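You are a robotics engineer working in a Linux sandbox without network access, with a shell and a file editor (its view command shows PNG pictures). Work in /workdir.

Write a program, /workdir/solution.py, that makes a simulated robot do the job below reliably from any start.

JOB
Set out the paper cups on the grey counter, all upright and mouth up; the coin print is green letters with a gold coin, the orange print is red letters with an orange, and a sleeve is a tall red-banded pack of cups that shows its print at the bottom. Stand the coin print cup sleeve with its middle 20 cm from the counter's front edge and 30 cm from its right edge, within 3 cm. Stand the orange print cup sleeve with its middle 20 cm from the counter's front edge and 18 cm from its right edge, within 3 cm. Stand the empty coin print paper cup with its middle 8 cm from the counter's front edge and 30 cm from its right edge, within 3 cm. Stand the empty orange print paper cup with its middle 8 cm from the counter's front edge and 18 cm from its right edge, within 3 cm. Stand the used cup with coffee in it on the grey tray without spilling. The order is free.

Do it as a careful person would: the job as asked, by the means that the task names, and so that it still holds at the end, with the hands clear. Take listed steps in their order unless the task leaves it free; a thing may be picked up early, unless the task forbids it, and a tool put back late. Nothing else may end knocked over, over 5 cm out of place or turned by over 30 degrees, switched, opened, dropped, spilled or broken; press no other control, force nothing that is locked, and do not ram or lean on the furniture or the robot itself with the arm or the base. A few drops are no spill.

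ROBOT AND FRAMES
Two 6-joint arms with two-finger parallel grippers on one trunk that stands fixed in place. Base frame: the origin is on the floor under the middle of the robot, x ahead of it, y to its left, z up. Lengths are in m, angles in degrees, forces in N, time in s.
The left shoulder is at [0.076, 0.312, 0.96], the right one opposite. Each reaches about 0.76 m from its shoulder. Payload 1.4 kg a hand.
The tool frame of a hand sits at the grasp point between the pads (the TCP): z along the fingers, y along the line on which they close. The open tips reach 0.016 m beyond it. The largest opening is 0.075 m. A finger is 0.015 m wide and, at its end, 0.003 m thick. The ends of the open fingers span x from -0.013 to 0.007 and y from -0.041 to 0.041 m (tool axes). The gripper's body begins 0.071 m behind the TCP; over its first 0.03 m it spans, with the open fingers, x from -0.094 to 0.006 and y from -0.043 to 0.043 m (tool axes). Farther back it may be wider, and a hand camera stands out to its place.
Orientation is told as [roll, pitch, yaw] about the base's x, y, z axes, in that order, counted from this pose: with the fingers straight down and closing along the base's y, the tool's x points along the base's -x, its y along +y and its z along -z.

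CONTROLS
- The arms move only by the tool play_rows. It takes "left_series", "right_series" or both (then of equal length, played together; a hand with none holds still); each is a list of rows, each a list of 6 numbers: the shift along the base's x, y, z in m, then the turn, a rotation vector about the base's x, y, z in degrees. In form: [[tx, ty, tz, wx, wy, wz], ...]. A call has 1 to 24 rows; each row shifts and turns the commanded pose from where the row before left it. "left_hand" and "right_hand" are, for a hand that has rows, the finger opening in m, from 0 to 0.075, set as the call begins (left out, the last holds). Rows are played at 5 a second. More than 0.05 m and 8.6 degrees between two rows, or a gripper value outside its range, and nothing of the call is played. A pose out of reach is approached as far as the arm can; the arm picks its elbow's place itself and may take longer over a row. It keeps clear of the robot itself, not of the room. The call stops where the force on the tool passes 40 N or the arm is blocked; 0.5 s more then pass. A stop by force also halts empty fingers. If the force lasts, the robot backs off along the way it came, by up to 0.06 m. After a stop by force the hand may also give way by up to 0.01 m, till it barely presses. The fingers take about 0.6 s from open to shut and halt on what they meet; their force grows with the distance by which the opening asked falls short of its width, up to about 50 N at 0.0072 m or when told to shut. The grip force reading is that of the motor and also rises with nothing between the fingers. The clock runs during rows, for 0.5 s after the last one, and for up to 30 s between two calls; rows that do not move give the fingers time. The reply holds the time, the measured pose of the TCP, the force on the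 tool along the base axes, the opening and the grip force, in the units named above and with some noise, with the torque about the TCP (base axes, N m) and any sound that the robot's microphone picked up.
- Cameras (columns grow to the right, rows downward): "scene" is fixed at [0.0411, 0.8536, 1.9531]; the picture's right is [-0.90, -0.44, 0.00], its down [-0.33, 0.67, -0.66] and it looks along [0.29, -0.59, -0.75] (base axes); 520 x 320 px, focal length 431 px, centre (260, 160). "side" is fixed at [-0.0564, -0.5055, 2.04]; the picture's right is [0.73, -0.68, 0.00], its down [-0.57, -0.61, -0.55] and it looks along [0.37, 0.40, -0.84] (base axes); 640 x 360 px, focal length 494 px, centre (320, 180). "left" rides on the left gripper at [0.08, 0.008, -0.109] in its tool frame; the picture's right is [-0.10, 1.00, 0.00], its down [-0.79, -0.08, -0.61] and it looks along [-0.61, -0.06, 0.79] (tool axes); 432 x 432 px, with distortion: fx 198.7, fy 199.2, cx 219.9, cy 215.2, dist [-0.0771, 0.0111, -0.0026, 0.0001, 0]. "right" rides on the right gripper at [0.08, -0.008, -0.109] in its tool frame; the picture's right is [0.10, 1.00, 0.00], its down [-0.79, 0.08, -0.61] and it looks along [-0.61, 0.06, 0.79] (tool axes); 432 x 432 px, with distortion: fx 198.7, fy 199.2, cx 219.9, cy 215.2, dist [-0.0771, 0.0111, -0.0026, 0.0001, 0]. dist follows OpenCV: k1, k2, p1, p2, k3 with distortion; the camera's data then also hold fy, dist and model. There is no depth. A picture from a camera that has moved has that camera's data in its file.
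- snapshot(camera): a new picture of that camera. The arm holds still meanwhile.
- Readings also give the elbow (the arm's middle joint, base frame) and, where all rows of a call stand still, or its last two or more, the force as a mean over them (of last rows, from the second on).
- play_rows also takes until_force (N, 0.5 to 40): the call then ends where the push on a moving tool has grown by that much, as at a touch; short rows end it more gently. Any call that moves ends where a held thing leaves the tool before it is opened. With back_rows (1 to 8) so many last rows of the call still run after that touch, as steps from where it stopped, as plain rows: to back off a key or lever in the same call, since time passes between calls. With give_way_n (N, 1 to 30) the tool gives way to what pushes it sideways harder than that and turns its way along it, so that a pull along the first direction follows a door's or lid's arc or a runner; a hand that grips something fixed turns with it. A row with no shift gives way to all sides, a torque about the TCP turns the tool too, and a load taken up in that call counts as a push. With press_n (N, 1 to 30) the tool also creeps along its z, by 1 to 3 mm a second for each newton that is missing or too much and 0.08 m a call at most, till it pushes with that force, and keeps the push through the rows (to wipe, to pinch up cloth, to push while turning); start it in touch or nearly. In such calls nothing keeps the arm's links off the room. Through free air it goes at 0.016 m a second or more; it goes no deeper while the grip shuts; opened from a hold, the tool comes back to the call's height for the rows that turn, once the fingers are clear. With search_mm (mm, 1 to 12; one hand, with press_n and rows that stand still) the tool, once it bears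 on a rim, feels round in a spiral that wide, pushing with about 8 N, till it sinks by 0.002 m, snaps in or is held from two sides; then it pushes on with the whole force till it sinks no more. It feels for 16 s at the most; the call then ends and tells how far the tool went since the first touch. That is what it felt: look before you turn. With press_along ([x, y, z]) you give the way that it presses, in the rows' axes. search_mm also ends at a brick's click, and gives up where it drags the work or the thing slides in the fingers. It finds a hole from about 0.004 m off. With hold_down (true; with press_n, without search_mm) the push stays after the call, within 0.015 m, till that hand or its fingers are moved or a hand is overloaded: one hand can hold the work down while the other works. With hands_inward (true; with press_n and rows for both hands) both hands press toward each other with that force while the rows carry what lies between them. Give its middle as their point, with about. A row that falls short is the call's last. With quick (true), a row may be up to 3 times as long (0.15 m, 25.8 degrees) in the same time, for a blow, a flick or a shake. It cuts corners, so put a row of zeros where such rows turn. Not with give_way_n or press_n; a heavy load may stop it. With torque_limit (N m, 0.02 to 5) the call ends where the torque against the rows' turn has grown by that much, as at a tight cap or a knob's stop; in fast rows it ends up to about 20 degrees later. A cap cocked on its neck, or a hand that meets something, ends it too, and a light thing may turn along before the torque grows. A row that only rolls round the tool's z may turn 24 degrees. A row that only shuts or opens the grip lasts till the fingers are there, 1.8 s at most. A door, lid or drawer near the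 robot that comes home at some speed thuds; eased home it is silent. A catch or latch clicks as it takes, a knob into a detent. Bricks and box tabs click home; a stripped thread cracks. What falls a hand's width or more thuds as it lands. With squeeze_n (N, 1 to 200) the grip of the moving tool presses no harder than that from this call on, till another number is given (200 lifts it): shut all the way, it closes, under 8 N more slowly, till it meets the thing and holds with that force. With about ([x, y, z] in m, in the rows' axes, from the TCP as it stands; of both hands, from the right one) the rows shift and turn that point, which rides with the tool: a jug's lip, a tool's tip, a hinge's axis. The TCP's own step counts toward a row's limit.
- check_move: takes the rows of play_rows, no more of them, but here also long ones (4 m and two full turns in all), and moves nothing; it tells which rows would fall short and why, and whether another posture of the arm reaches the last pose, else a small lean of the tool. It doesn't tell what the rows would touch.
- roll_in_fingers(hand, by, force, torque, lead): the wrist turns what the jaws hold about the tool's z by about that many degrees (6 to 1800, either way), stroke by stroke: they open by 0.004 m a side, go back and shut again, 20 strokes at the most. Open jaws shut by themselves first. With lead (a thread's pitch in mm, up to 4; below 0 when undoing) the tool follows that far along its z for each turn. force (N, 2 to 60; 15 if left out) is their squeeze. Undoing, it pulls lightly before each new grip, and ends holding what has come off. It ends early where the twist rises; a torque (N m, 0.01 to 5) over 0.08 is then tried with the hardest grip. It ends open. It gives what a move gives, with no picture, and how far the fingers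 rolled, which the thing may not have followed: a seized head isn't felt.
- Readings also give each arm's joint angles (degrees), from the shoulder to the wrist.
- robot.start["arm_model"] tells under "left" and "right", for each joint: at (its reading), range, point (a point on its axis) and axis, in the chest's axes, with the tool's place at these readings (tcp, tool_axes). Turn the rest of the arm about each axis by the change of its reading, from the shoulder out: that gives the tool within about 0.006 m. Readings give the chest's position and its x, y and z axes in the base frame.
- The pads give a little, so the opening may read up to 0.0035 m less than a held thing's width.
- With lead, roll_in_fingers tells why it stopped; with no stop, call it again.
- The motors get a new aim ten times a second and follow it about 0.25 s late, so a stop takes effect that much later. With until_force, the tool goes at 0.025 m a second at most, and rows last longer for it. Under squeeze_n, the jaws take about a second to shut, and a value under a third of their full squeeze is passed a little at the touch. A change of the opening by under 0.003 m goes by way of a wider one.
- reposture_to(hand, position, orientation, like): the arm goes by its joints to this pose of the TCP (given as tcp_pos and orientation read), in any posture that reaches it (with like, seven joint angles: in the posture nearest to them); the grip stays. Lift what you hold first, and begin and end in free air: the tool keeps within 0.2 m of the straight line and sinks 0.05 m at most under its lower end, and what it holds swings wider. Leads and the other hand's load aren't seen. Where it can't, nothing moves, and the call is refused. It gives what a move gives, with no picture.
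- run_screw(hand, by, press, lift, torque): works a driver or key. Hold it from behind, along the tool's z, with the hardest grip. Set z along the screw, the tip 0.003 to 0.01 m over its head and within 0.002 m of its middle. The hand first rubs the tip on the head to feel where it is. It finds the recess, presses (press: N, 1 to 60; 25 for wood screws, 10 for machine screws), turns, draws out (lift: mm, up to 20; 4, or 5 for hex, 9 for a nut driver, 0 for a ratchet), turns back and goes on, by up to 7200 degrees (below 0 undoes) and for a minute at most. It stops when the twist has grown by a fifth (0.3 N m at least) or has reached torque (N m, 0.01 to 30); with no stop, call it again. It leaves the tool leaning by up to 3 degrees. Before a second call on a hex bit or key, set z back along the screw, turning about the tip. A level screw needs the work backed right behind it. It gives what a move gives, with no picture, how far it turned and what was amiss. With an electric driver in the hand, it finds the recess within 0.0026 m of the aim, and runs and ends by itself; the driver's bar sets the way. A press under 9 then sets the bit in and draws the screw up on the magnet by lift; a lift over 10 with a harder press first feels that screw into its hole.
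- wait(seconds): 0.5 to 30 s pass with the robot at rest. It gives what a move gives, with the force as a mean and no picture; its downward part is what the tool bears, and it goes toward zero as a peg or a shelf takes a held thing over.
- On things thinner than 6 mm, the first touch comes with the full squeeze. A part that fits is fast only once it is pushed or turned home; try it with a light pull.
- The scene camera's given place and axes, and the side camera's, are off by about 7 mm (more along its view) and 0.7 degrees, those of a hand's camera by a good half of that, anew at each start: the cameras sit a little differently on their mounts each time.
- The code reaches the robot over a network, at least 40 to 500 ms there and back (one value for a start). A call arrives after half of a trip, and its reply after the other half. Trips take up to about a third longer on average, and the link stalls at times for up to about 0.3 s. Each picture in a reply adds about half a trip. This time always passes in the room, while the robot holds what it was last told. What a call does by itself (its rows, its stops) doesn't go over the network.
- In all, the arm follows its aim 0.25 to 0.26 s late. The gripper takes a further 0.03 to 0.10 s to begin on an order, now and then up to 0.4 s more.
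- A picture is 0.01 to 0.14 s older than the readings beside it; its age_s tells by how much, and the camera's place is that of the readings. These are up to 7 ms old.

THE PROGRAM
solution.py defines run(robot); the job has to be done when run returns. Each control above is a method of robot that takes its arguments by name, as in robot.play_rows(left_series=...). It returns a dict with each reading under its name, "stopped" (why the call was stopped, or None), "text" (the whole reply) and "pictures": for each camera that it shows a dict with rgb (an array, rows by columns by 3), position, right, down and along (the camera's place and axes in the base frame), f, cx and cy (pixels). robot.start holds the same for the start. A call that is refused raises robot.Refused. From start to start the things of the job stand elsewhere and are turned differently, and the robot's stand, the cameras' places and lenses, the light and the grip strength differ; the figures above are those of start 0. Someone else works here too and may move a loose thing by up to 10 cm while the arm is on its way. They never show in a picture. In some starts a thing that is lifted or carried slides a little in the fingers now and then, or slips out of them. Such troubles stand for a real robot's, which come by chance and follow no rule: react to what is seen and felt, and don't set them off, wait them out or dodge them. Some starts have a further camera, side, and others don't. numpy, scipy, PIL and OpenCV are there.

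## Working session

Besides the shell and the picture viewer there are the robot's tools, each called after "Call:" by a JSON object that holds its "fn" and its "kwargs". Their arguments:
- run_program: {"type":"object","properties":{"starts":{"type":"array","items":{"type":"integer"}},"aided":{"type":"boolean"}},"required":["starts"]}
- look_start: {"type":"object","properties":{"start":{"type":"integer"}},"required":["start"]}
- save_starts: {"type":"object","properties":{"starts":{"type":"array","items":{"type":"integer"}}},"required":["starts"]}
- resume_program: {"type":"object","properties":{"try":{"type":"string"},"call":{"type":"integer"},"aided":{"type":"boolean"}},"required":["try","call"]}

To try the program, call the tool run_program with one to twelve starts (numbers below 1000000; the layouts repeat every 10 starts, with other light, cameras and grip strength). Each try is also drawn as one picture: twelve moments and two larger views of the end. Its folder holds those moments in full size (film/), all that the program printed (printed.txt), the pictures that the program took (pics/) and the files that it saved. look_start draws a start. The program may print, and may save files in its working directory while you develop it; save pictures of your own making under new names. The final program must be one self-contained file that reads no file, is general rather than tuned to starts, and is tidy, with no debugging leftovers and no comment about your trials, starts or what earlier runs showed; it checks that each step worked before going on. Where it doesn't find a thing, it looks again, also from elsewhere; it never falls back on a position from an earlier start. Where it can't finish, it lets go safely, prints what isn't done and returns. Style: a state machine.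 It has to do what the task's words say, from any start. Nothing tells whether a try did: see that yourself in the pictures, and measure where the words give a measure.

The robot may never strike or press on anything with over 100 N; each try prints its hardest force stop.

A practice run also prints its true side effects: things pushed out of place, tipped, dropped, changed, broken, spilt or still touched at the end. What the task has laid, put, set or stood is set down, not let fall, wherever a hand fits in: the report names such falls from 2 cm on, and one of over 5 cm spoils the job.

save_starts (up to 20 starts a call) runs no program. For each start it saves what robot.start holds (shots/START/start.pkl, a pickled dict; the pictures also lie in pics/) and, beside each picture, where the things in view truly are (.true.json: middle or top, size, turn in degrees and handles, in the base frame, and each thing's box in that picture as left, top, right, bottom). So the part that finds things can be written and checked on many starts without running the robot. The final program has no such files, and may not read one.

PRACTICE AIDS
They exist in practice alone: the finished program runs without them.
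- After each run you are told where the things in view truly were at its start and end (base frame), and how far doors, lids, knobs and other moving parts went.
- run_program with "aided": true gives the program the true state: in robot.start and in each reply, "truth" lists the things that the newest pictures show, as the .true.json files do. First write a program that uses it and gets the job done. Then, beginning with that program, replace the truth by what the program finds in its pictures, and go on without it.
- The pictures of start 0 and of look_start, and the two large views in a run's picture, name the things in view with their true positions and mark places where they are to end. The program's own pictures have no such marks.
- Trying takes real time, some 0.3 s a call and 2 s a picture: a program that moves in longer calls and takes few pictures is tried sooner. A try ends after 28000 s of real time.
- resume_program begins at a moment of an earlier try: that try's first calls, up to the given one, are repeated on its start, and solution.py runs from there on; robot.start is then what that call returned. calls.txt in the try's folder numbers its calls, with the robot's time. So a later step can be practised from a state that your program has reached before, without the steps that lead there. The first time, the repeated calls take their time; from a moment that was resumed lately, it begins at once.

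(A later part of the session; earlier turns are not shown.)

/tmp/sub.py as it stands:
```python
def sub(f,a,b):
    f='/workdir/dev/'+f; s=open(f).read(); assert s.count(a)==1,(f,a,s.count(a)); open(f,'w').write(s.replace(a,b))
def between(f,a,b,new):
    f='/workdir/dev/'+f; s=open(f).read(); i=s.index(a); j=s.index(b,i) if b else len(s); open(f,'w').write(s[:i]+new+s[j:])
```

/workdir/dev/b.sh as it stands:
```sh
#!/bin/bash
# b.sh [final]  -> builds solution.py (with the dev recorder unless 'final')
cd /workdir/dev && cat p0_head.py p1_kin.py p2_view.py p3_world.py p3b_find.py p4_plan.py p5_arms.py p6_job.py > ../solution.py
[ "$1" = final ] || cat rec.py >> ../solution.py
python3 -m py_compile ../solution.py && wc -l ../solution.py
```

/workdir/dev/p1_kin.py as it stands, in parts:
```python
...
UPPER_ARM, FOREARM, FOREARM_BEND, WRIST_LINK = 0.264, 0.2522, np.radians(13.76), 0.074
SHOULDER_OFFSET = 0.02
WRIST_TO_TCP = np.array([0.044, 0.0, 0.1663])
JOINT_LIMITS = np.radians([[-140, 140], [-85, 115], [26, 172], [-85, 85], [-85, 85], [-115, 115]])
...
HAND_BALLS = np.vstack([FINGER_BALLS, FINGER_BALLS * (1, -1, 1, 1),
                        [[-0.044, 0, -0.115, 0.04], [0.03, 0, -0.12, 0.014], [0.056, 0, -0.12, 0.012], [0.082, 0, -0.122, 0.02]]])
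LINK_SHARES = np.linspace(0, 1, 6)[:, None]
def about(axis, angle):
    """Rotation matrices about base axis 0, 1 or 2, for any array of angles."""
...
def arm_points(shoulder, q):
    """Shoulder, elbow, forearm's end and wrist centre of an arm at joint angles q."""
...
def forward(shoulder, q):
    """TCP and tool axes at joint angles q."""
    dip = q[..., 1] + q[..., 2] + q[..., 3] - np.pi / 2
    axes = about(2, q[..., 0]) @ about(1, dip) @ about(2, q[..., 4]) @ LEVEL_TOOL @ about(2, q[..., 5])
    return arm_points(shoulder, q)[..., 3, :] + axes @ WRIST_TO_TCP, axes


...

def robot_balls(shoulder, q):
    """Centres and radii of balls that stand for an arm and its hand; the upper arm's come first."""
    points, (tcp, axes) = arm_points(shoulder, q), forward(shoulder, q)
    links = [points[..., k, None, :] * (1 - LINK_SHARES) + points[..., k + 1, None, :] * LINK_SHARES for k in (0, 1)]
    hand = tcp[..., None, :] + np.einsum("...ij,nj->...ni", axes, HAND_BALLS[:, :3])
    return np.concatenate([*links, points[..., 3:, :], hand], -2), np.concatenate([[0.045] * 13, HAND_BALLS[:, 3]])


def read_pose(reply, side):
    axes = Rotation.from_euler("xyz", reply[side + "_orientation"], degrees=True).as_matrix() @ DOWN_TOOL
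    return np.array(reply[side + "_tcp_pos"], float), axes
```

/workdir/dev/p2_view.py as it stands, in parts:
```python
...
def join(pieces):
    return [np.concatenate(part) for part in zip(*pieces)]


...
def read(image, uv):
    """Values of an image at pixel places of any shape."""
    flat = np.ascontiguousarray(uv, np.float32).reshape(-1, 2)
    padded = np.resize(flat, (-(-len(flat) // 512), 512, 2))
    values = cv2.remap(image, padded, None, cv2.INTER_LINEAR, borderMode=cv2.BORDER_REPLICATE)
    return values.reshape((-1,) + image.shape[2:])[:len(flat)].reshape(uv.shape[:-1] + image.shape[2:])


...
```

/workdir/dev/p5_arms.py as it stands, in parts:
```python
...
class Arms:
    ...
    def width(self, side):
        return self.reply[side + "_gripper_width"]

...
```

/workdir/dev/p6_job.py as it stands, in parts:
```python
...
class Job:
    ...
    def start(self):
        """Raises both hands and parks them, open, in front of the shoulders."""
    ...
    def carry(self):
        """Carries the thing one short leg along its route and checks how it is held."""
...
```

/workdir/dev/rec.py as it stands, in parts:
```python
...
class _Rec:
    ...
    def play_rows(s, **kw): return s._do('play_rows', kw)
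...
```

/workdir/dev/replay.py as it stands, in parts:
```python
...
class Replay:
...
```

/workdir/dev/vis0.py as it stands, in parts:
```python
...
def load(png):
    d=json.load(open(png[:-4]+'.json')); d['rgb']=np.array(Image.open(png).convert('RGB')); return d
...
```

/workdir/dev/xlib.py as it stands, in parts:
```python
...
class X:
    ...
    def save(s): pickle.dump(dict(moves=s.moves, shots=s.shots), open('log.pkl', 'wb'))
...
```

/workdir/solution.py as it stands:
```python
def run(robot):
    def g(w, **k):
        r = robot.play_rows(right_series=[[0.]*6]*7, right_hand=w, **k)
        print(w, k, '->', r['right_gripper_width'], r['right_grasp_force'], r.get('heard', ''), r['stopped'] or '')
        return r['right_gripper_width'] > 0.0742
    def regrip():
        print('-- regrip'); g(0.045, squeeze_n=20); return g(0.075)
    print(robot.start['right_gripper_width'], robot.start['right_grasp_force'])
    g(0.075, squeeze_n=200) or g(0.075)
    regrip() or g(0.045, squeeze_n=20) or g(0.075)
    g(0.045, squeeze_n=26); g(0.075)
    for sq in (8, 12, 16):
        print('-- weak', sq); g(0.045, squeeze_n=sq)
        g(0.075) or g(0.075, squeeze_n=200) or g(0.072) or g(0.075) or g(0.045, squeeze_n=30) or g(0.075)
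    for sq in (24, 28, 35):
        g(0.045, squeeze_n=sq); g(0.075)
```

```bash
cd /workdir; cat dev/pic.py dev/mont.py dev/replay.py; python3 dev/pic.py runs/015_start33 51 52 60 61; python3 dev/mont.py 2 640 $(python3 dev/pic.py runs/015_start33 51 52 60 61)
```

```text
# pic.py RUN n.. -> file names of the n-th snapshots
import sys,glob,os
d=sys.argv[1]; fs=[f for f in sorted(glob.glob(d+'/pics/*.png'),key=lambda f:int(os.path.basename(f).split('_')[0])) if not os.path.basename(f).startswith('000')]
print(' '.join(fs[int(n)-1] for n in sys.argv[2:]))
import sys,glob
from PIL import Image, ImageDraw
# mont.py cols size files...
cols=int(sys.argv[1]); S=int(sys.argv[2]); fs=sys.argv[3:]
rows=(len(fs)+cols-1)//cols
ims=[Image.open(f).convert('RGB') for f in fs]
H=max(int(S*i.height/i.width) for i in ims)
im=Image.new('RGB',(cols*S,rows*H))
for i,(f,a) in enumerate(zip(fs,ims)):
    a=a.resize((S,int(S*a.height/a.width)),Image.LANCZOS)
    ImageDraw.Draw(a).text((3,3),f.split('/')[-1],fill=(255,255,0))
    im.paste(a,((i%cols)*S,(i//cols)*H))
im.save('/tmp/m.png')
# replay.py RUNDIR [solution]  -> runs a solution on the recorded replies; log in /tmp/replay/log.txt
import sys,pickle,glob,os,runpy,numpy as np
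from PIL import Image
class End(BaseException): pass
class Replay:
    replay=1
    class Refused(Exception): pass
    def __init__(s,d):
        s.start,s.calls=pickle.load(open(d+'/rec.pkl','rb')); s.k=0
        for c,p in s.start['pictures'].items(): p['rgb']=np.array(Image.open(f'{d}/pics/000_{c}.png').convert('RGB'))
        fs=[f for f in sorted(glob.glob(d+'/pics/*.png'),key=lambda f:int(os.path.basename(f).split('_')[0])) if not os.path.basename(f).startswith('000')]
        s.files={}
        for i,(n,kw,r) in enumerate(s.calls):
            if n=='snapshot': s.files[i]=fs[len(s.files)]; assert kw['camera'] in s.files[i]
    def reply(s,i):
        n,kw,r=s.calls[i]
        if n=='snapshot': r['pictures'][kw['camera']]['rgb']=np.array(Image.open(s.files[i]).convert('RGB'))
        return r
    def _do(s,name,kw):
        if s.k>=len(s.calls) or s.calls[s.k][0]!=name or kw.get('camera')!=s.calls[s.k][1].get('camera'): print('diverged at call',s.k+1); raise End
        s.k+=1; return s.reply(s.k-1)
    def play_rows(s,**k): return s._do('play_rows',k)
    def snapshot(s,**k): return s._do('snapshot',k)
    def wait(s,**k): return s._do('wait',k)
if __name__=='__main__':
    d=os.path.abspath(sys.argv[1]); sol=os.path.abspath(sys.argv[2] if len(sys.argv)>2 else '/workdir/solution.py')
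    os.makedirs('/tmp/replay',exist_ok=True); os.chdir('/tmp/replay')
    try: runpy.run_path(sol)['run'](Replay(d))
    except End: pass
runs/015_start33/pics/112_left.png runs/015_start33/pics/113_scene.png runs/015_start33/pics/125_left.png runs/015_start33/pics/126_scene.png
```

View /tmp/m.png

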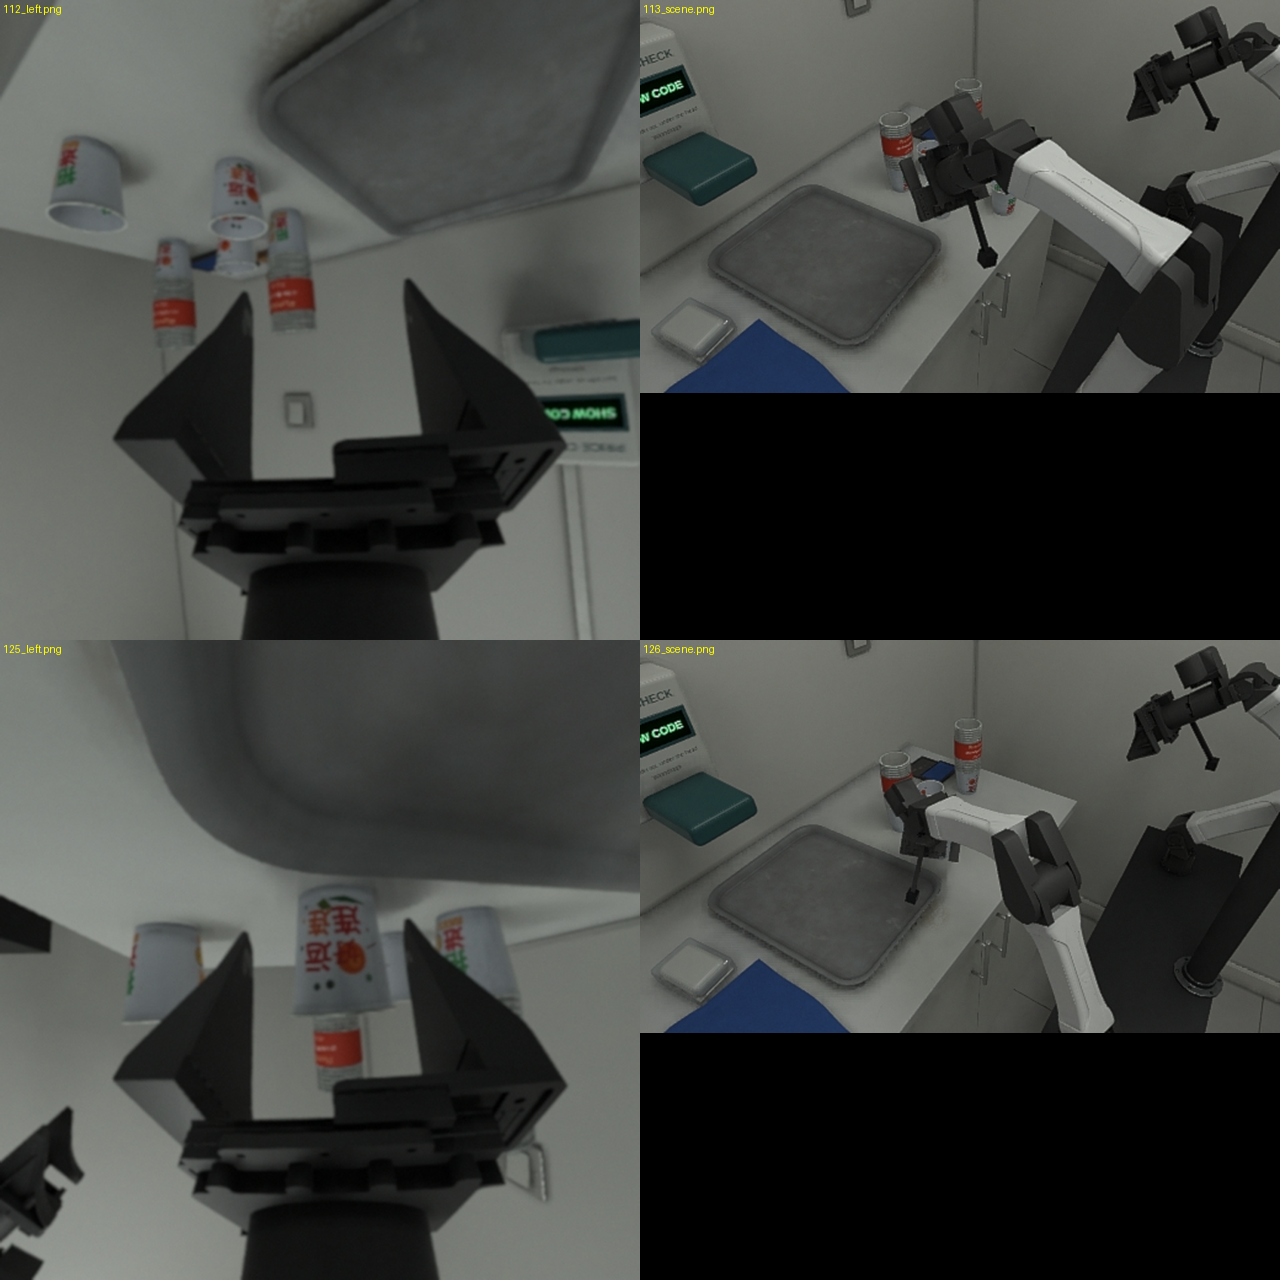

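```bash
cd /workdir; cat dev/p2_view.py
```

```text
# ---------------------------------------------------------------- things and their outlines

FOOT_RADIUS, TAPER, RIM_RADIUS, RIM_BEAD = 0.0256, 0.112, 0.0365, 0.0015
CUP_HEIGHT, SLEEVE_HEIGHT = 0.079, 0.206
BAND_RADIUS, BAND_SPAN = 0.0372, (0.585, 0.835)   # the span is in shares of the sleeve's height
ANY_EDGE, DARK_INSIDE, BRIGHT_INSIDE, RED_INSIDE = range(4)
FINGER_EDGES = (   # start, end, number of points and outward direction, in the tool frame
    ((0.006, 0.0378, 0.016), (-0.003, 0.0380, 0.016), 4, (0, -1, 0)),
    ((-0.008, 0.0377, 0.013), (-0.034, 0.0389, -0.0155), 12, (0, -1, 0)),
    ((0.007, 0.0397, 0.013), (0.007, 0.0432, -0.007), 12, (0, 1, 0)),
)
FINGER_CORNERS = np.array([   # in the tool frame, with y counted from the finger's inner face
    [0.007, 0, 0.016], [-0.005, 0, 0.016], [0.007, 0.003, 0.016], [0.007, 0.022, -0.05], [0.007, 0.023, -0.07],
    [0.007, 0.005, -0.085], [-0.094, 0.004, -0.057]])
BODY_CORNERS = [np.array(list(itertools.product(*spans))) for spans in (
    ((-0.06, 0.007), (-0.045, 0.045), (-0.085, -0.066)), ((-0.06, -0.01), (-0.027, 0.027), (-0.125, -0.085)))]


def wall_radius(height):
    return FOOT_RADIUS + TAPER * height


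def level_direction(angle):
    return np.stack([np.cos(angle), np.sin(angle), np.zeros_like(angle)], -1)


def stretch(start, end, count, outward, sort=ANY_EDGE):
    """A straight piece of outline: points, tangents, outward directions and the sort of edge."""
    return (np.linspace(start, end, count), np.tile(unit(np.subtract(end, start)), (count, 1)),
            np.tile(outward, (count, 1)), np.full(count, sort))


def join(pieces):
    return [np.concatenate(part) for part in zip(*pieces)]


def outline(eye, foot, height):
    """What an eye sees of the outline of an upright cup or sleeve, and of a sleeve's band."""
    to_eye = eye - foot
    distance, facing = max(np.hypot(*to_eye[:2]), 0.045), np.arctan2(to_eye[1], to_eye[0])
    pieces = []

    def flanks(low, high, radius, taper, count, sort=ANY_EDGE):
        half = np.arccos(np.clip((radius + taper * to_eye[2]) / distance, -1, 1))
        for out in level_direction(facing + np.array([-half, half])):
            ends = [foot + z * UP + (radius + taper * z) * out for z in (low, high)]
            pieces.append(stretch(*ends, count, out, sort))
        return half

    def arc(z, radius, angles, outward, sort=ANY_EDGE):
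        out = level_direction(facing + angles)
        pieces.append((foot + z * UP + radius * out, np.cross(UP, out), np.tile(outward, (len(out), 1)),
                       np.full(len(out), sort)))

    half = flanks(0.006, 0.068, FOOT_RADIUS, TAPER, 14)
    arc(0, FOOT_RADIUS, np.linspace(-0.85, 0.85, 14) * half, -UP)
    half = np.arccos(RIM_RADIUS / distance)
    if height > 2 * CUP_HEIGHT:
        low, high = np.multiply(BAND_SPAN, height)
        flanks(CUP_HEIGHT + 0.006, low - 0.004, RIM_RADIUS - 0.0003, 0, 7)
        flanks(low + 0.003, high - 0.003, BAND_RADIUS, 0, 10, RED_INSIDE)
        flanks(high + 0.004, height - 0.004, RIM_RADIUS - 0.0003, 0, 5)
        arc(low, BAND_RADIUS, np.linspace(-0.8, 0.8, 8) * half, -UP, RED_INSIDE)
        arc(high, BAND_RADIUS, np.linspace(-0.8, 0.8, 8) * half, UP, RED_INSIDE)
    span = np.linspace(-1, 1, 20)
    out = level_direction(facing + (np.pi + span * 1.1 * (np.pi - half) if to_eye[2] > height else span * half))
    bead = foot + (height - RIM_BEAD) * UP + (RIM_RADIUS - RIM_BEAD) * out
    outward = unit(np.cross(np.cross(UP, out), bead - eye))
    outward *= np.sign((outward * (bead - foot - (height - 0.01) * UP)).sum(-1, keepdims=True))
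    pieces.append((bead + RIM_BEAD * outward, np.cross(UP, out), outward, np.full(len(out), ANY_EDGE)))
    return join(pieces)


def finger_outline():
    """Edges of the open fingers near their tips, in the tool frame."""
    pieces = []
    for sign in (-1, 1):
        mirror = np.array([1, sign, 1])
        for start, end, count, outward in FINGER_EDGES:
            pieces.append(stretch(start * mirror, end * mirror, count, outward * mirror, DARK_INSIDE))
    return join(pieces)


def crosses(eye, points, foot, height, radius):
    """Whether the line of sight to each point runs through an upright cylinder: (anywhere, before the point)."""
    ray, to_axis = points - eye, foot[:2] - eye[:2]
    length = (ray[..., :2] ** 2).sum(-1) + 1e-9
    nearest = ray[..., :2] @ to_axis / length
    inside = radius ** 2 - to_axis @ to_axis + nearest ** 2 * length
    half = np.sqrt(np.maximum(inside, 0) / length)
    enter, leave = (eye[2] - foot[2] + (nearest + s * half) * ray[..., 2] for s in (-1, 1))
    hit = (inside > 0) & (nearest > 0) & (np.minimum(enter, leave) < height + 0.002) & (np.maximum(enter, leave) > 0)
    return hit, hit & (nearest < 1)


# ---------------------------------------------------------------- pictures

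def read(image, uv):
    """Values of an image at pixel places of any shape."""
    flat = np.ascontiguousarray(uv, np.float32).reshape(-1, 2)
    padded = np.resize(flat, (-(-len(flat) // 512), 512, 2))
    values = cv2.remap(image, padded, None, cv2.INTER_LINEAR, borderMode=cv2.BORDER_REPLICATE)
    return values.reshape((-1,) + image.shape[2:])[:len(flat)].reshape(uv.shape[:-1] + image.shape[2:])


class View:
    """One picture with its lens, its pose and the colour maps that the searches read."""

    def __init__(self, name, picture):
        self.name = name
        self.rgb = cv2.GaussianBlur(np.asarray(picture["rgb"], np.float32), (0, 0), 0.7)
        self.size = np.array(self.rgb.shape[1::-1])
        self.focal = np.array([picture["f"], picture.get("fy", picture["f"])], float)
        self.centre = np.array([picture["cx"], picture["cy"]], float)
        self.dist = np.array(picture.get("dist", np.zeros(5)), float)
        axes = np.array([picture["right"], picture["down"], picture["along"]], float).T
        self.given = np.array(picture["position"], float), Rotation.from_matrix(axes).as_matrix()
        self.eye, self.axes = self.given
        self.pivot = self.eye           # the point about which errors of the pose turn
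        self.stray = np.zeros(6)        # shift and turn that belong to this picture alone
        self.joints = self.tool = None  # for a hand's camera: joint readings and true tool pose
        self.support = {}               # per outline: the share in sight and the trust in its edges
        self.blocked = np.zeros(self.rgb.shape[:2], np.float32)
        light = self.rgb.mean(2)
        channels = np.dstack([light, 0.7 * (self.rgb[..., 2] - self.rgb[..., 0]), 0.4 * (self.rgb[..., 0] - self.rgb[..., 1])])
        level = 8 * (cv2.GaussianBlur(light, (0, 0), 4)[..., None] + 8)
        self.slope = [cv2.Sobel(channels, -1, 1, 0) / level, cv2.Sobel(channels, -1, 0, 1) / level]

    def project(self, points):
        local = (points - self.eye) @ self.axes
        depth = np.maximum(local[..., 2], 0.01)
        x, y = np.clip(local[..., 0] / depth, -5, 5), np.clip(local[..., 1] / depth, -5, 5)
        k1, k2, p1, p2, k3 = self.dist
        r = x * x + y * y
        gain = 1 + r * (k1 + r * (k2 + r * k3))
        uv = np.stack([x * gain + 2 * p1 * x * y + p2 * (r + 2 * x * x),
                       y * gain + p1 * (r + 2 * y * y) + 2 * p2 * x * y], -1)
        return np.where(local[..., 2:] > 0.01, uv * self.focal + self.centre, -1000.0)

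    def shows(self, uv):
        """Whether these places lie in the picture and are not covered by the robot."""
        return np.all((uv >= 3) & (uv <= self.size - 4), -1) & (read(self.blocked, uv) < 0.5)

    def block(self, centres, radii):
        """Marks what these balls cover."""
        local = (centres - self.eye) @ self.axes
        for uv, (x, y, z), radius in zip(self.project(centres), local, radii):
            if z > 0.03 and np.hypot(x, y) < 2 * z:
                cv2.circle(self.blocked, tuple(uv.round().astype(int).tolist()), int(self.focal[0] * (radius + 0.025) / z), 1.0, -1)

    def block_own_hand(self, opening):
        """Marks what the hand that carries this camera covers."""
        tcp, axes = self.tool
        finger = FINGER_CORNERS + (0, opening / 2, 0)
        for corners in (finger, finger * (1, -1, 1), *BODY_CORNERS):
            hull = cv2.convexHull(self.project(tcp + corners @ axes.T).round().astype(np.int32))
            cv2.fillConvexPoly(self.blocked, hull, 1.0)
            cv2.polylines(self.blocked, [hull], True, 1.0, 6)

    def read_colours(self, counter):
        """Maps of what each pixel looks like, judged against the counter's colour."""
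        colour = (self.rgb + 3) / (counter + 3)
        red, green, blue = np.moveaxis(np.log(colour), -1, 0)
        self.light = colour.mean(2).astype(np.float32)
        cool = cv2.GaussianBlur(blue - red, (0, 0), 0.8)
        lit = ramp(colour.max(2), 0.3, 0.45).astype(np.float32)
        paper = ramp(cool, 0.02, 0.04) * ramp(cool, 0.35, 0.25)
        ink = ramp(np.maximum(red, green) - np.minimum(green, blue), 0.055, 0.1)
        cup = cv2.morphologyEx((np.maximum(paper, ink) * lit).astype(np.float32), cv2.MORPH_CLOSE, np.ones((3, 3)))
        self.cup = (2 * cup - 1) * lit
        self.band = (2 * ramp(red - green, 0.4, 0.7) - 1).astype(np.float32)
        self.grey = (ramp(np.abs(cool - 0.01), 0.08, 0.05) * lit).astype(np.float32)
        self.inks = np.dstack([ramp(green - red, 0.08, 0.2) * ramp(green - blue, 0.0, 0.1) * lit,
                               ramp(red - green, 0.12, 0.3) * lit]).astype(np.float32)

    def normals(self, points, tangents, outward):
        """Pixel places of outline points and the outward normals of the outline there."""
        uv = self.project(points)
        normal = unit(self.project(points + 1e-4 * tangents) - uv)[..., ::-1] * (1, -1)
        side = ((self.project(points + 1e-4 * outward) - uv) * normal).sum(-1, keepdims=True)
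        return uv, np.where(side < 0, -normal, normal)

    def edge_strength(self, uv, normal, sort):
        """Contrast across the normals at these places, and the part of it that a clean edge would have."""
        du, dv = (read(slope, uv) for slope in self.slope)
        across = du * normal[..., :1] + dv * normal[..., 1:]
        along = np.linalg.norm(du * normal[..., 1:] - dv * normal[..., :1], axis=-1)
        strength = np.choose(sort, [np.linalg.norm(across, axis=-1), across[..., 0], -across[..., 0], -across[..., 2]])
        clean = np.maximum(strength - along, 0) ** 2
        return strength, clean / (clean + 0.012 ** 2)

    def find_edges(self, uv, normal, sort, spread):
        """Offset along each normal to the edge within about `spread` pixels, and the trust in it."""
        reach = np.ceil(2.5 * spread) + 1
        steps = np.arange(-reach, reach + 0.1, 0.5)
        strength, clean = self.edge_strength(uv[:, None] + steps[:, None] * normal[:, None], normal[:, None], sort[:, None])
        before, here, after = strength[:, :-2], strength[:, 1:-1], strength[:, 2:]
        peak = (here > before) & (here >= after)
        offset = steps[1:-1] + peak * 0.25 * (before - after) / np.minimum(before - 2 * here + after, -1e-9)
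        weight = peak * clean[:, 1:-1] * np.exp(-0.5 * (offset / spread) ** 2)
        total = weight.sum(1)
        return (weight * offset).sum(1) / (total + 1e-9), total / (total + 0.15)

    def pull(self, points, normal):
        """Pixels by which each point's image moves along its normal per metre along x, y and z."""
        moved = self.project(points[:, None] + 1e-4 * np.eye(3)) - self.project(points)[:, None]
        return (moved * normal[:, None]).sum(-1) / 1e-4


def calibrate_mount(view, tool):
    """Shift of a hand's camera, in the tool frame, that puts the open fingers where the picture shows them."""
    tcp, axes = tool
    points, tangents, outward, sort = finger_outline()
    points, tangents, outward = tcp + points @ axes.T, tangents @ axes.T, outward @ axes.T
    _, normal = view.normals(points, tangents, outward)
    steps = np.arange(-0.012, 0.0121, 0.001)
    shifts = np.array(list(itertools.product(steps, steps, steps[::3]))) @ view.axes.T
    uv = view.project(points - shifts[:, None])
    light = np.log(view.rgb.mean(2) + 8)
    contrast = np.tanh(3 * (read(light, uv + 2 * normal) - read(light, uv - 2 * normal))).mean(1)
    shift = shifts[np.argmax(contrast - 3 * np.linalg.norm(shifts, axis=1))]
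    for spread in (2, 2, 1.5, 1, 1):
        offset, trust = view.find_edges(view.project(points - shift), normal, sort, spread)
        slope = -view.pull(points - shift, normal)
        weighed = slope.T * trust
        shift = shift + np.linalg.solve(weighed @ slope + np.eye(3) / 0.004 ** 2, weighed @ offset - shift / 0.004 ** 2)
    return axes.T @ shift
```

```bash
cd /workdir; cat > dev/widths.py <<'E'
import sys,pickle,re
for d in sys.argv[1:]:
    try: st,calls=pickle.load(open(d+'/rec.pkl','rb'))
    except Exception as e: continue
    moves=re.findall(r'MOVE (\w+ \w+) (\w+) dip (\d+)',open(d+'/log.txt').read())
    print(d); cur=None; out=[]
    for i,(n,kw,r) in enumerate(calls):
        if n!='play_rows': continue
        for s in ('left','right'):
            if kw.get(s+'_hand')==0.045: cur=s; out=['#%d %s sq%s'%(i+1,s[0],kw.get('squeeze_n'))]
        if cur: out.append('%.1f/%.1f'%(1000*r[cur+'_gripper_width'],r[cur+'_grasp_force']))
        if cur and kw.get(cur+'_hand')==0.075: print('   ',' '.join(out[:4]),'..',' '.join(out[-2:])); cur=None
E
python3 dev/widths.py runs/015_start{25,27,28,30,33,35,37,39} runs/013_start28
```

```text
runs/015_start25
    #38 r sq3 57.5/13.2 55.7/6.7 55.7/5.9 .. 55.7/6.0 74.7/0.0
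    #77 l sq3 62.8/2.0 56.6/6.2 56.8/5.1 .. 56.8/5.8 74.4/0.1
    #120 r sq3 63.7/2.0 63.7/2.7 63.7/2.4 .. 63.7/2.2 74.5/0.1
    #168 r sq20 72.1/18.3 72.1/18.2 72.1/17.7 .. 72.1/18.3 74.9/0.0
    #211 r sq20 70.7/17.6 70.7/17.5 70.7/18.3 .. 70.7/17.0 75.0/0.0
runs/015_start27
    #38 r sq3 54.9/5.6 55.2/5.6 55.2/5.5 .. 55.2/6.1 74.9/0.1
    #77 l sq3 62.7/1.8 62.7/1.7 62.7/2.0 .. 62.7/2.0 74.7/0.0
    #120 r sq3 61.8/2.8 61.8/2.2 61.8/2.7 .. 61.8/2.4 74.7/0.1
    #169 r sq20 70.4/16.9 70.4/16.9 70.4/17.7 .. 70.4/17.0 75.3/0.1
    #208 r sq20 71.8/17.0 71.8/17.0 71.8/16.7 .. 71.5/16.1 74.7/0.0
    #251 r sq20 70.6/16.1 70.6/16.3 70.6/16.5 .. 70.6/16.7 74.8/0.1
runs/015_start28
    #38 r sq3 59.2/3.1 59.2/3.0 59.2/3.0 .. 59.1/2.2 74.9/0.1
    #74 l sq3 59.7/3.6 59.6/3.0 59.6/3.1 .. 59.6/2.9 74.7/0.1
    #117 r sq3 58.4/3.3 58.4/3.7 58.4/4.4 .. 58.4/3.6 74.9/0.1
    #159 r sq20 72.5/15.7 72.5/16.3 72.5/15.9 .. 72.5/15.7 75.2/0.2
    #199 r sq20 72.7/16.0 72.7/16.3 72.7/16.0 .. 72.7/15.9 75.1/0.1
    #235 r sq20 72.7/15.3 72.7/16.0 72.7/16.0 .. 72.7/15.9 75.0/0.1
runs/015_start30
    #38 r sq3 61.1/2.9 61.1/2.5 61.1/3.0 .. 61.1/2.7 75.0/0.0
    #81 r sq20 70.4/16.0 70.4/16.4 70.4/16.7 .. 70.4/16.8 74.8/0.0
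    #121 l sq3 59.0/4.1 58.9/3.7 58.9/3.8 .. 58.9/4.0 74.8/0.1
    #166 l sq20 71.5/17.9 71.5/17.8 71.5/18.3 .. 71.5/17.9 74.8/0.0
    #209 l sq3 58.7/4.0 58.7/3.9 58.7/3.3 .. 58.7/3.7 74.6/0.1
runs/015_start33
    #38 r sq3 58.2/3.4 58.2/4.0 58.2/3.7 .. 58.2/3.7 75.0/0.2
    #77 l sq3 62.8/1.3 55.7/5.5 56.0/5.4 .. 56.0/5.5 75.0/0.1
    #140 l sq3 56.9/3.6 56.9/3.6 56.9/4.1 .. 56.9/3.6 75.0/0.1
    #183 r sq3 61.9/2.5 61.9/2.6 61.9/2.3 .. 61.9/1.9 74.7/0.1
    #228 r sq20 71.8/19.0 71.8/19.1 71.8/18.7 .. 71.8/19.3 75.3/0.0
    #268 r sq20 71.6/18.5 71.6/18.4 71.6/19.1 .. 71.6/18.5 75.2/0.1
runs/015_start35
    #38 r sq3 61.5/2.0 61.5/2.4 61.5/2.6 .. 61.5/2.5 74.7/0.0
    #77 l sq3 59.0/4.2 59.0/3.8 58.6/3.5 .. 58.6/3.7 74.6/0.0
    #120 r sq3 62.4/2.6 62.4/3.2 62.6/3.4 .. 62.2/2.7 74.6/0.1
    #168 r sq20 71.9/17.8 71.9/17.5 71.9/17.0 .. 71.9/16.9 75.1/0.0
    #211 r sq20 70.5/17.7 70.5/17.1 70.5/18.0 .. 70.4/16.5 74.9/0.1
runs/015_start37
    #38 r sq3 58.6/3.6 58.6/3.8 58.6/4.0 .. 58.6/3.7 74.3/0.0
    #77 l sq3 58.1/4.8 58.1/4.4 58.1/4.1 .. 58.1/5.1 75.1/0.0
    #120 r sq3 60.5/3.1 60.5/2.9 60.5/3.2 .. 60.5/3.0 75.0/0.1
    #170 r sq20 70.3/17.3 70.3/16.9 70.3/17.0 .. 70.3/17.3 74.9/0.0
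    #213 r sq20 70.2/17.3 70.2/17.0 70.2/16.7 .. 70.2/16.7 74.5/0.3
runs/015_start39
    #38 r sq3 59.4/3.5 59.4/2.9 59.4/3.1 .. 59.4/3.2 75.2/0.0
    #77 l sq3 58.4/4.1 58.4/4.4 58.4/4.2 .. 58.3/4.3 75.0/0.0
    #122 r sq3 61.6/2.4 61.6/2.6 61.6/2.9 .. 61.6/2.0 74.7/0.0
    #167 r sq20 72.2/17.4 72.2/17.1 72.2/17.4 .. 72.2/17.8 75.0/0.2
    #211 r sq20 72.9/16.1 72.9/15.8 72.9/16.3 .. 72.9/16.1 72.9/16.2
runs/013_start28
    #37 l sq3 59.2/2.8 59.2/2.5 59.2/3.1 .. 59.0/2.4 75.2/0.1
    #70 l sq3 61.1/12.7 58.6/4.5 58.6/3.9 .. 58.6/4.3 74.3/0.1
    #104 r sq3 58.3/3.3 58.4/4.4 58.4/3.9 .. 58.4/3.9 75.3/0.0
    #136 r sq20 72.4/16.3 72.4/15.6 72.4/15.9 .. 72.4/15.5 75.1/0.1
```

```bash
cd /workdir; cat dev/t_mask.py; cat dev/lib.py | head -40; grep -E "held:" runs/015_*/log.txt | awk '{print $0}' | sed 's/runs.015_//; s/.log.txt:   held: moved by//' | awk -F'clear' '{ if ($2<0.72) print }' | head -20
```

```text
exec(open('/workdir/dev/lib.py').read())
sys.path.insert(0,'/workdir/dev'); from replay import Replay
def snaps(d):
    R=Replay(d); return R,[i for i in sorted(R.files)]
def backproject(v,uv,tool,axis,val):
    K=np.array([[v.focal[0],0,v.centre[0]],[0,v.focal[1],v.centre[1]],[0,0,1]])
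    xy=cv2.undistortPoints(np.float32(uv).reshape(-1,1,2),K,v.dist).reshape(-1,2)
    ray=np.c_[xy,np.ones(len(xy))]@v.axes.T@tool[1]; eye=tool[1].T@(v.eye-tool[0])
    t=(val-eye[axis])/ray[:,axis]; return eye+t[:,None]*ray
if __name__=='__main__':
    R,idx=snaps('runs/013_start27'); w=Scene(R.start)
    for n in (2,4,5,3,6,7,28):
        r=R.reply(idx[n-1]); cam=list(r['pictures'])[0]; v=w.view(cam,r['pictures'][cam],joints_of(w,R.start))
    im=big(v,3,0.45); Image.fromarray(im[500:,200:1150]).save('/tmp/m.png')
    pickle.dump((v,w.mount),open('/tmp/v.pkl','wb'))
    print(w.mount)
import sys,glob,json,pickle,os,time
from PIL import Image, ImageDraw
for _f in sorted(glob.glob('/workdir/dev/p[0-4]*_*.py')): exec(compile(open(_f).read(),_f,'exec'))
np.set_printoptions(precision=4, suppress=True, linewidth=170)
def start(s): return pickle.load(open(f'/workdir/shots/{s}/start.pkl','rb'))
def truth(s):
    seen={}
    for k in (s%10,s%10+10):
      for f in glob.glob(f'/workdir/shots/{k}/pics/*.true.json'):
        for t in json.load(open(f))['things']: seen[t['name'],str(t.get('centre'))]=t
    return list(seen.values())
def big(v,k=2,g=0.7): return cv2.resize((255*(v.rgb/255)**g).astype('uint8'),None,fx=k,fy=k,interpolation=cv2.INTER_CUBIC)
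def dots(im,uv,k,cols=None):
    for i,u in enumerate(uv):
        if abs(u).max()<3000: cv2.circle(im,tuple(np.round(((u+.5)*k-.5)*8).astype(int)),8,(0,255,255) if cols is None or cols[i]>0.5 else (255,0,255),-1,cv2.LINE_AA,3)
    return im
def joints_of(w,d): return {h:inverse(w.shoulder[h],*read_pose(d,h)) for h in SIDES}
def true_things(s): return [(np.array(t['centre'][:2]),'sleeve' in t['name'],t['size'][2],t['name']) for t in truth(s) if 'sleeve' in t['name'] or 'paper cup' in t['name']]
def true_corner(s): return np.array([t['top'][:2] for t in truth(s) if t['name']=='service counter'][0])-[0.13,0.77]
def overlay(w,v,k=2):
    im=big(v,k)
    b=cv2.resize(v.blocked,None,fx=k,fy=k)>0.5; im[b]=im[b]//2+np.uint8([0,0,50])
    for key,(p,t,o,so),m in w.outlines(v):
        seen=w.in_sight(v,p,key)
        if seen.sum():
            uv,n=v.normals(p[seen],t[seen],o[seen]); off,tr=v.find_edges(uv,n,so[seen],1); dots(im,uv,k,tr)
    return im
def true_world(s,d=None):
    w=Scene(d or start(s))
    for p,sl,h,n in true_things(s):
        th=Thing(sl,n); w.things.append(th); w.belief.reset(th,[*p,h],[0.0007,0.0007,0.0005])
    return w
def true_tray(s): return [np.array([*t['top'][:2],np.radians((t['yaw']+90)%180-90)]) for t in truth(s) if t['name']=='tray'][0]
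start25 [-1.6 -0.7  1.7] foot z 21.8 clear 0.68
start25 [ 1.  -0.3  0.8] foot z 18.9 clear 0.68
start25 [-0.7 -0.7  0.5] foot z 16.0 clear 0.68
start27 [-0.5  0.2 -0.5] foot z 20.6 clear 0.66
start27 [3.  2.6 0. ] foot z 20.4 clear 0.66
start28 [ 0.4 -0.3 -0.5] foot z 15.2 clear 0.70
start28 [0.  0.  1.2] foot z 16.8 clear 0.70
start28 [ -2.5  -1.2 -13. ] foot z -0.7 clear 0.71
start28 [-0.5 -0.6  0.5] foot z -0.3 clear 0.71
start28 [-0.7  1.6  1.2] foot z 18.3 clear 0.64
start33 [ 0.8  1.3 -0.5] foot z 15.9 clear 0.65
start33 [-1.9  4.1  0. ] foot z 24.6 clear 0.66
start33 [0.2 0.5 0. ] foot z 19.2 clear 0.65
start35 [-0.6  0.   0.8] foot z 18.9 clear 0.66
start35 [-1.1 -1.1 -0.8] foot z 21.1 clear 0.71
start37 [ 2.2  5.1 -1.7] foot z 17.5 clear 0.70
start37 [ 1.4  0.4 -0. ] foot z 17.0 clear 0.69
start39 [0. 0. 0.] foot z 19.0 clear 0.67
start39 [2.  3.5 0.8] foot z 19.7 clear 0.66
```

```bash
cd /workdir
cat > solution.py <<'E'
def run(robot):
    def g(w, **k):
        r = robot.play_rows(right_series=[[0.]*6]*7, right_hand=w, **k)
        print(w, k, '->', r['right_gripper_width'], r['right_grasp_force'], r.get('heard', ''), r['stopped'] or '')
        return r['right_gripper_width'] > 0.0742
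    print(robot.start['right_gripper_width'], robot.start['right_grasp_force'])
    if g(0.0745, squeeze_n=20) or g(0.0735) or g(0.075): return
    if g(0.0712, squeeze_n=200) or g(0.075): return
    if g(0.0706) or g(0.075): return
    if g(0.045, squeeze_n=2) or g(0.075): return
    if g(0.045, squeeze_n=20) or g(0.075): return
    for sq in (21, 22, 23, 24):
        if g(0.045, squeeze_n=sq) or g(0.075): return
E
```

```text
(no output)
```

Call:
{"fn": "resume_program", "kwargs": {"try": "runs/015_start39", "call": 223}}

```text
start 39: the program ran to its end; ended at 335 s after 7 calls; force stops 0; side effects: sleeve is still touched; picture: runs/017_start39/film.png
truly, at the start (base frame, m): orange print paper cup middle [0.586, 0.02, 0.939], turned -140.0 degrees; tray top [0.568, 0.264, 0.904], turned -175.0 degrees; orange print paper cup middle [0.66, -0.11, 0.939], turned 108.0 degrees; service counter top [0.48, 0.39, 0.9], turned -90.0 degrees; coin print paper cup middle [0.435, 0.01, 0.939], turned 142.0 degrees; coin print cup sleeve middle [0.703, -0.01, 1.002], turned -90.0 degrees; orange print cup sleeve middle [0.635, -0.26, 1.005], turned 171.0 degrees; microfibre cloth middle [0.51, 0.619, 0.903], its own corners [[0.345, 0.789, 0.903], [0.343, 0.465, 0.904], [0.666, 0.457, 0.903], [0.668, 0.779, 0.905]], 100% lying open; sorting tray middle [0.568, 0.264, 0.911], turned -175.0 degrees; right stock cupboard door middle [0.394, -0.134, 0.51], turned to 0.0 degrees (shut 0.0, open 108.0)
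truly, at the end (base frame, m): orange print paper cup middle [0.533, 0.21, 0.943], turned -178.0 degrees; tray top [0.568, 0.264, 0.904], turned -175.0 degrees; orange print paper cup middle [0.431, -0.198, 0.939], turned 130.0 degrees; service counter top [0.48, 0.39, 0.9], turned -90.0 degrees; coin print paper cup middle [0.431, -0.081, 0.939], turned 143.0 degrees; coin print cup sleeve middle [0.554, -0.078, 1.002], turned -48.0 degrees; orange print cup sleeve middle [0.549, -0.198, 1.005], turned -173.0 degrees; ink pad middle [0.803, -0.27, 0.908], turned -90.0 degrees; rubber stamp middle [0.823, -0.14, 0.939], turned -90.0 degrees; sorting tray middle [0.568, 0.264, 0.911], turned -175.0 degrees
truly, parts that move: right stock cupboard door turns from 0 (shut) to 108 (open) degrees: 0 at the start, 0 to 0 on the way, 0 at the end
0.073 16.1
0.0745 {'squeeze_n': 20} -> 0.073 15.7  
0.0735 {} -> 0.073 15.9  
0.075 {} -> 0.073 16.1  
0.0712 {'squeeze_n': 200} -> 0.073 15.8  
0.075 {} -> 0.073 16.0  
0.0706 {} -> 0.0726 17.4  
0.075 {} -> 0.0748 0.1
```

```bash
cd /workdir
cat > dev/t_mask2.py <<'E'
# t_mask2.py RUN n.. : replay and draw mask+outlines on snapshots n (uses current parts)
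import sys,os,runpy,subprocess,numpy as np,cv2
sys.path.insert(0,'/workdir/dev'); from replay import Replay,End
from PIL import Image
d=os.path.abspath(sys.argv[1]); ns=[int(a) for a in sys.argv[2:]]
os.makedirs('/tmp/replay',exist_ok=True); os.chdir('/tmp/replay')
g={'__name__':'sol'}; exec(compile(open('/workdir/solution.py').read(),'solution','exec'),g)
src=open('/workdir/dev/lib.py').read(); exec(src[src.index('def big'):src.index('def joints_of')]+src[src.index('def overlay'):src.index('def true_world')],g)
J=g['Job']; f=J.look; ims=[]
def look(self,*c):
    r=f(self,*c); n=g['_R'].n
    for k,v in enumerate(r[0]):
        m=n-len(r[0])+k+1
        if m in ns: Image.fromarray(g['overlay'](self.world,v,3)).save(f'/tmp/o{m}.png')
    if n>=max(ns): raise End
    return r
J.look=look
try: g['run'](Replay(d))
except End: pass
E
dev/b.sh; time python3 dev/t_mask2.py runs/015_start33 43 52 57 61; python3 dev/mont.py 2 800 /tmp/o{43,52,57,61}.png; grep -n -B12 -A3 "SHIFT inf" runs/015_start27/log.txt | cut -c1-170 | head -50
```

```text
1638 ../solution.py
284-      weak/shifted orange sleeve q 0.47 sight 0.62 [ 0.  -1.5]
285-   look #90 right stray [ 2.   0.7 -1. ] [ 0.  -0.2 -0. ] cs:0.54/0.72
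286-   look #91 scene stray [ 0.1 -0.  -0.1] [ 0. -0.  0.] os:0.62/0.64 cs:0.51/0.74 cc:1.00/0.84 uc:1.00/0.86 oc:0.45/0.75 counter:0.44/0.82
287-      target err [ 4.7 -1.4] z 0.5 tilt 0 miss [ 1.1 -1.2  0.2]
288-== -> GRASP t=286.4 call 168 real 2687
289-== -> LIFT t=290.2 call 169 real 2694
290-   width 0.0704 16.9
291-   line r off [-1.4  0.7 -4.5] [-0.3  0.8  0.2] lead [-0.1 -0.5 -0.3 -1.1  0.2  0.2] w 0.0704 F [5.9, 2.3, -1.0]
292-      weak/shifted orange sleeve q 0.25 sight 0.57 [ 1.5 -3. ]
293-      weak/shifted orange cup q 0.90 sight 0.52 [-1.5 -3. ]
294-   look #92 right stray [0. 0. 0.] [-0.  0.  0.] 
295-   look #93 scene stray [ 0.1  0.  -0. ] [ 0. -0.  0.] os:0.57/0.56 cc:1.00/0.83 uc:1.00/0.86 oc:0.52/0.77 counter:0.40/0.87
296:   SHIFT inf
297-      target err [ 3.5 -2.6] z 12.5 tilt 1 miss 
298-   held: moved by [2.2 1.3 0. ] foot z 14.4 clear 0.78
299-== -> RECOVER t=293.6 call 173 real 2707
300-      weak/shifted orange sleeve q 0.25 sight 0.57 [ 1.5 -3. ]
301-      weak/shifted orange cup q 0.91 sight 0.52 [-1.5 -3. ]
302-   look #94 right stray [0. 0. 0.] [0. 0. 0.] 
303-   look #95 scene stray [ 0.  0. -0.] [ 0. -0.  0.] os:0.57/0.56 cc:1.00/0.83 uc:1.00/0.86 oc:0.52/0.75 counter:0.40/0.87
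304:   SHIFT inf
305-      target err [ 2.8 -1.9] z 12.5 tilt 1 miss 
306-   held: moved by [ 0.3 -0.4 -0.5] foot z 14.3 clear 0.78
307-== -> SET_DOWN t=297.0 call 176 real 2716
real	0m38.642s
user	0m41.537s
sys	0m1.304s
```

View /tmp/m.png

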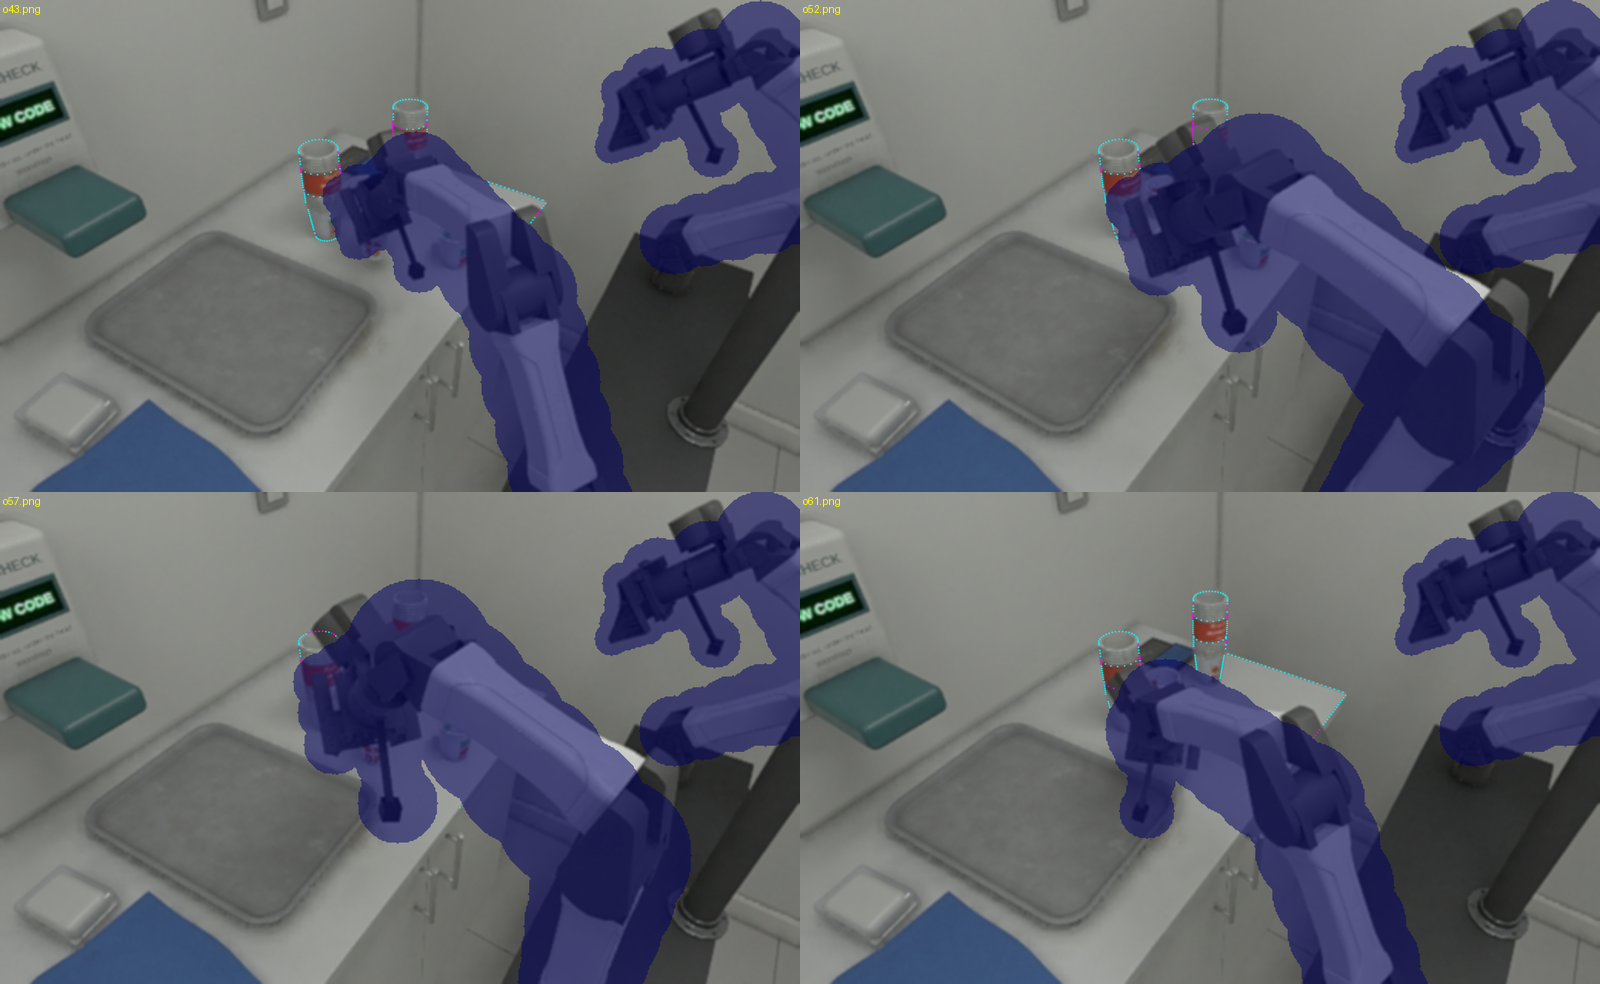

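```bash
cd /workdir/dev; python3 - <<'E'
from sub import *
between('p1_kin.py','def robot_balls(','def read_pose(','''def robot_balls(shoulder, q):
    """Centres and radii of balls that stand for an arm and its hand; the upper arm's come first."""
    points, (tcp, axes) = arm_points(shoulder, q), forward(shoulder, q)
    origin, elbow, end, wrist = (points[..., k, None, :] for k in range(4))
    swung, fore = about(2, q[..., 0]), q[..., 1] + q[..., 2]
    fore_top, wrist_top = (-(swung @ about(1, angle))[..., None, :, 0] for angle in (fore, fore + q[..., 3]))
    corner = elbow + FOREARM * np.sin(FOREARM_BEND) * fore_top
    hand = tcp[..., None, :] + np.einsum("...ij,nj->...ni", axes, HAND_BALLS[:, :3])
    arm = [origin + LINK_SHARES * (elbow - origin), corner + LINK_SHARES * (end - corner), wrist, wrist + WRIST_MOTOR * wrist_top]
    return np.concatenate([*arm, hand], -2), np.concatenate([[0.045] * 14, HAND_BALLS[:, 3]])


''')
sub('p1_kin.py','SHOULDER_OFFSET = 0.02\n','SHOULDER_OFFSET, WRIST_MOTOR = 0.02, 0.055\n')
E
cat sub.py; sed -n '/def robot_balls/,/def read_pose/p' p1_kin.py; cd ..; dev/b.sh; time python3 dev/t_mask2.py runs/015_start33 43 52 ; mv /tmp/o43.png /tmp/a43.png; python3 dev/t_mask2.py runs/015_start27 91 93; python3 dev/mont.py 2 800 /tmp/a43.png /tmp/o{52,91,93}.png
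```

```text
def sub(f,a,b):
    f='/workdir/dev/'+f; s=open(f).read(); assert s.count(a)==1,(f,a,s.count(a)); open(f,'w').write(s.replace(a,b))
def between(f,a,b,new):
    f='/workdir/dev/'+f; s=open(f).read(); i=s.index(a); j=s.index(b,i) if b else len(s); open(f,'w').write(s[:i]+new+s[j:])
def robot_balls(shoulder, q):
    """Centres and radii of balls that stand for an arm and its hand; the upper arm's come first."""
    points, (tcp, axes) = arm_points(shoulder, q), forward(shoulder, q)
    origin, elbow, end, wrist = (points[..., k, None, :] for k in range(4))
    swung, fore = about(2, q[..., 0]), q[..., 1] + q[..., 2]
    fore_top, wrist_top = (-(swung @ about(1, angle))[..., None, :, 0] for angle in (fore, fore + q[..., 3]))
    corner = elbow + FOREARM * np.sin(FOREARM_BEND) * fore_top
    hand = tcp[..., None, :] + np.einsum("...ij,nj->...ni", axes, HAND_BALLS[:, :3])
    arm = [origin + LINK_SHARES * (elbow - origin), corner + LINK_SHARES * (end - corner), wrist, wrist + WRIST_MOTOR * wrist_top]
    return np.concatenate([*arm, hand], -2), np.concatenate([[0.045] * 14, HAND_BALLS[:, 3]])


def read_pose(reply, side):
1642 ../solution.py
real	0m28.670s
user	0m31.723s
sys	0m0.913s
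```

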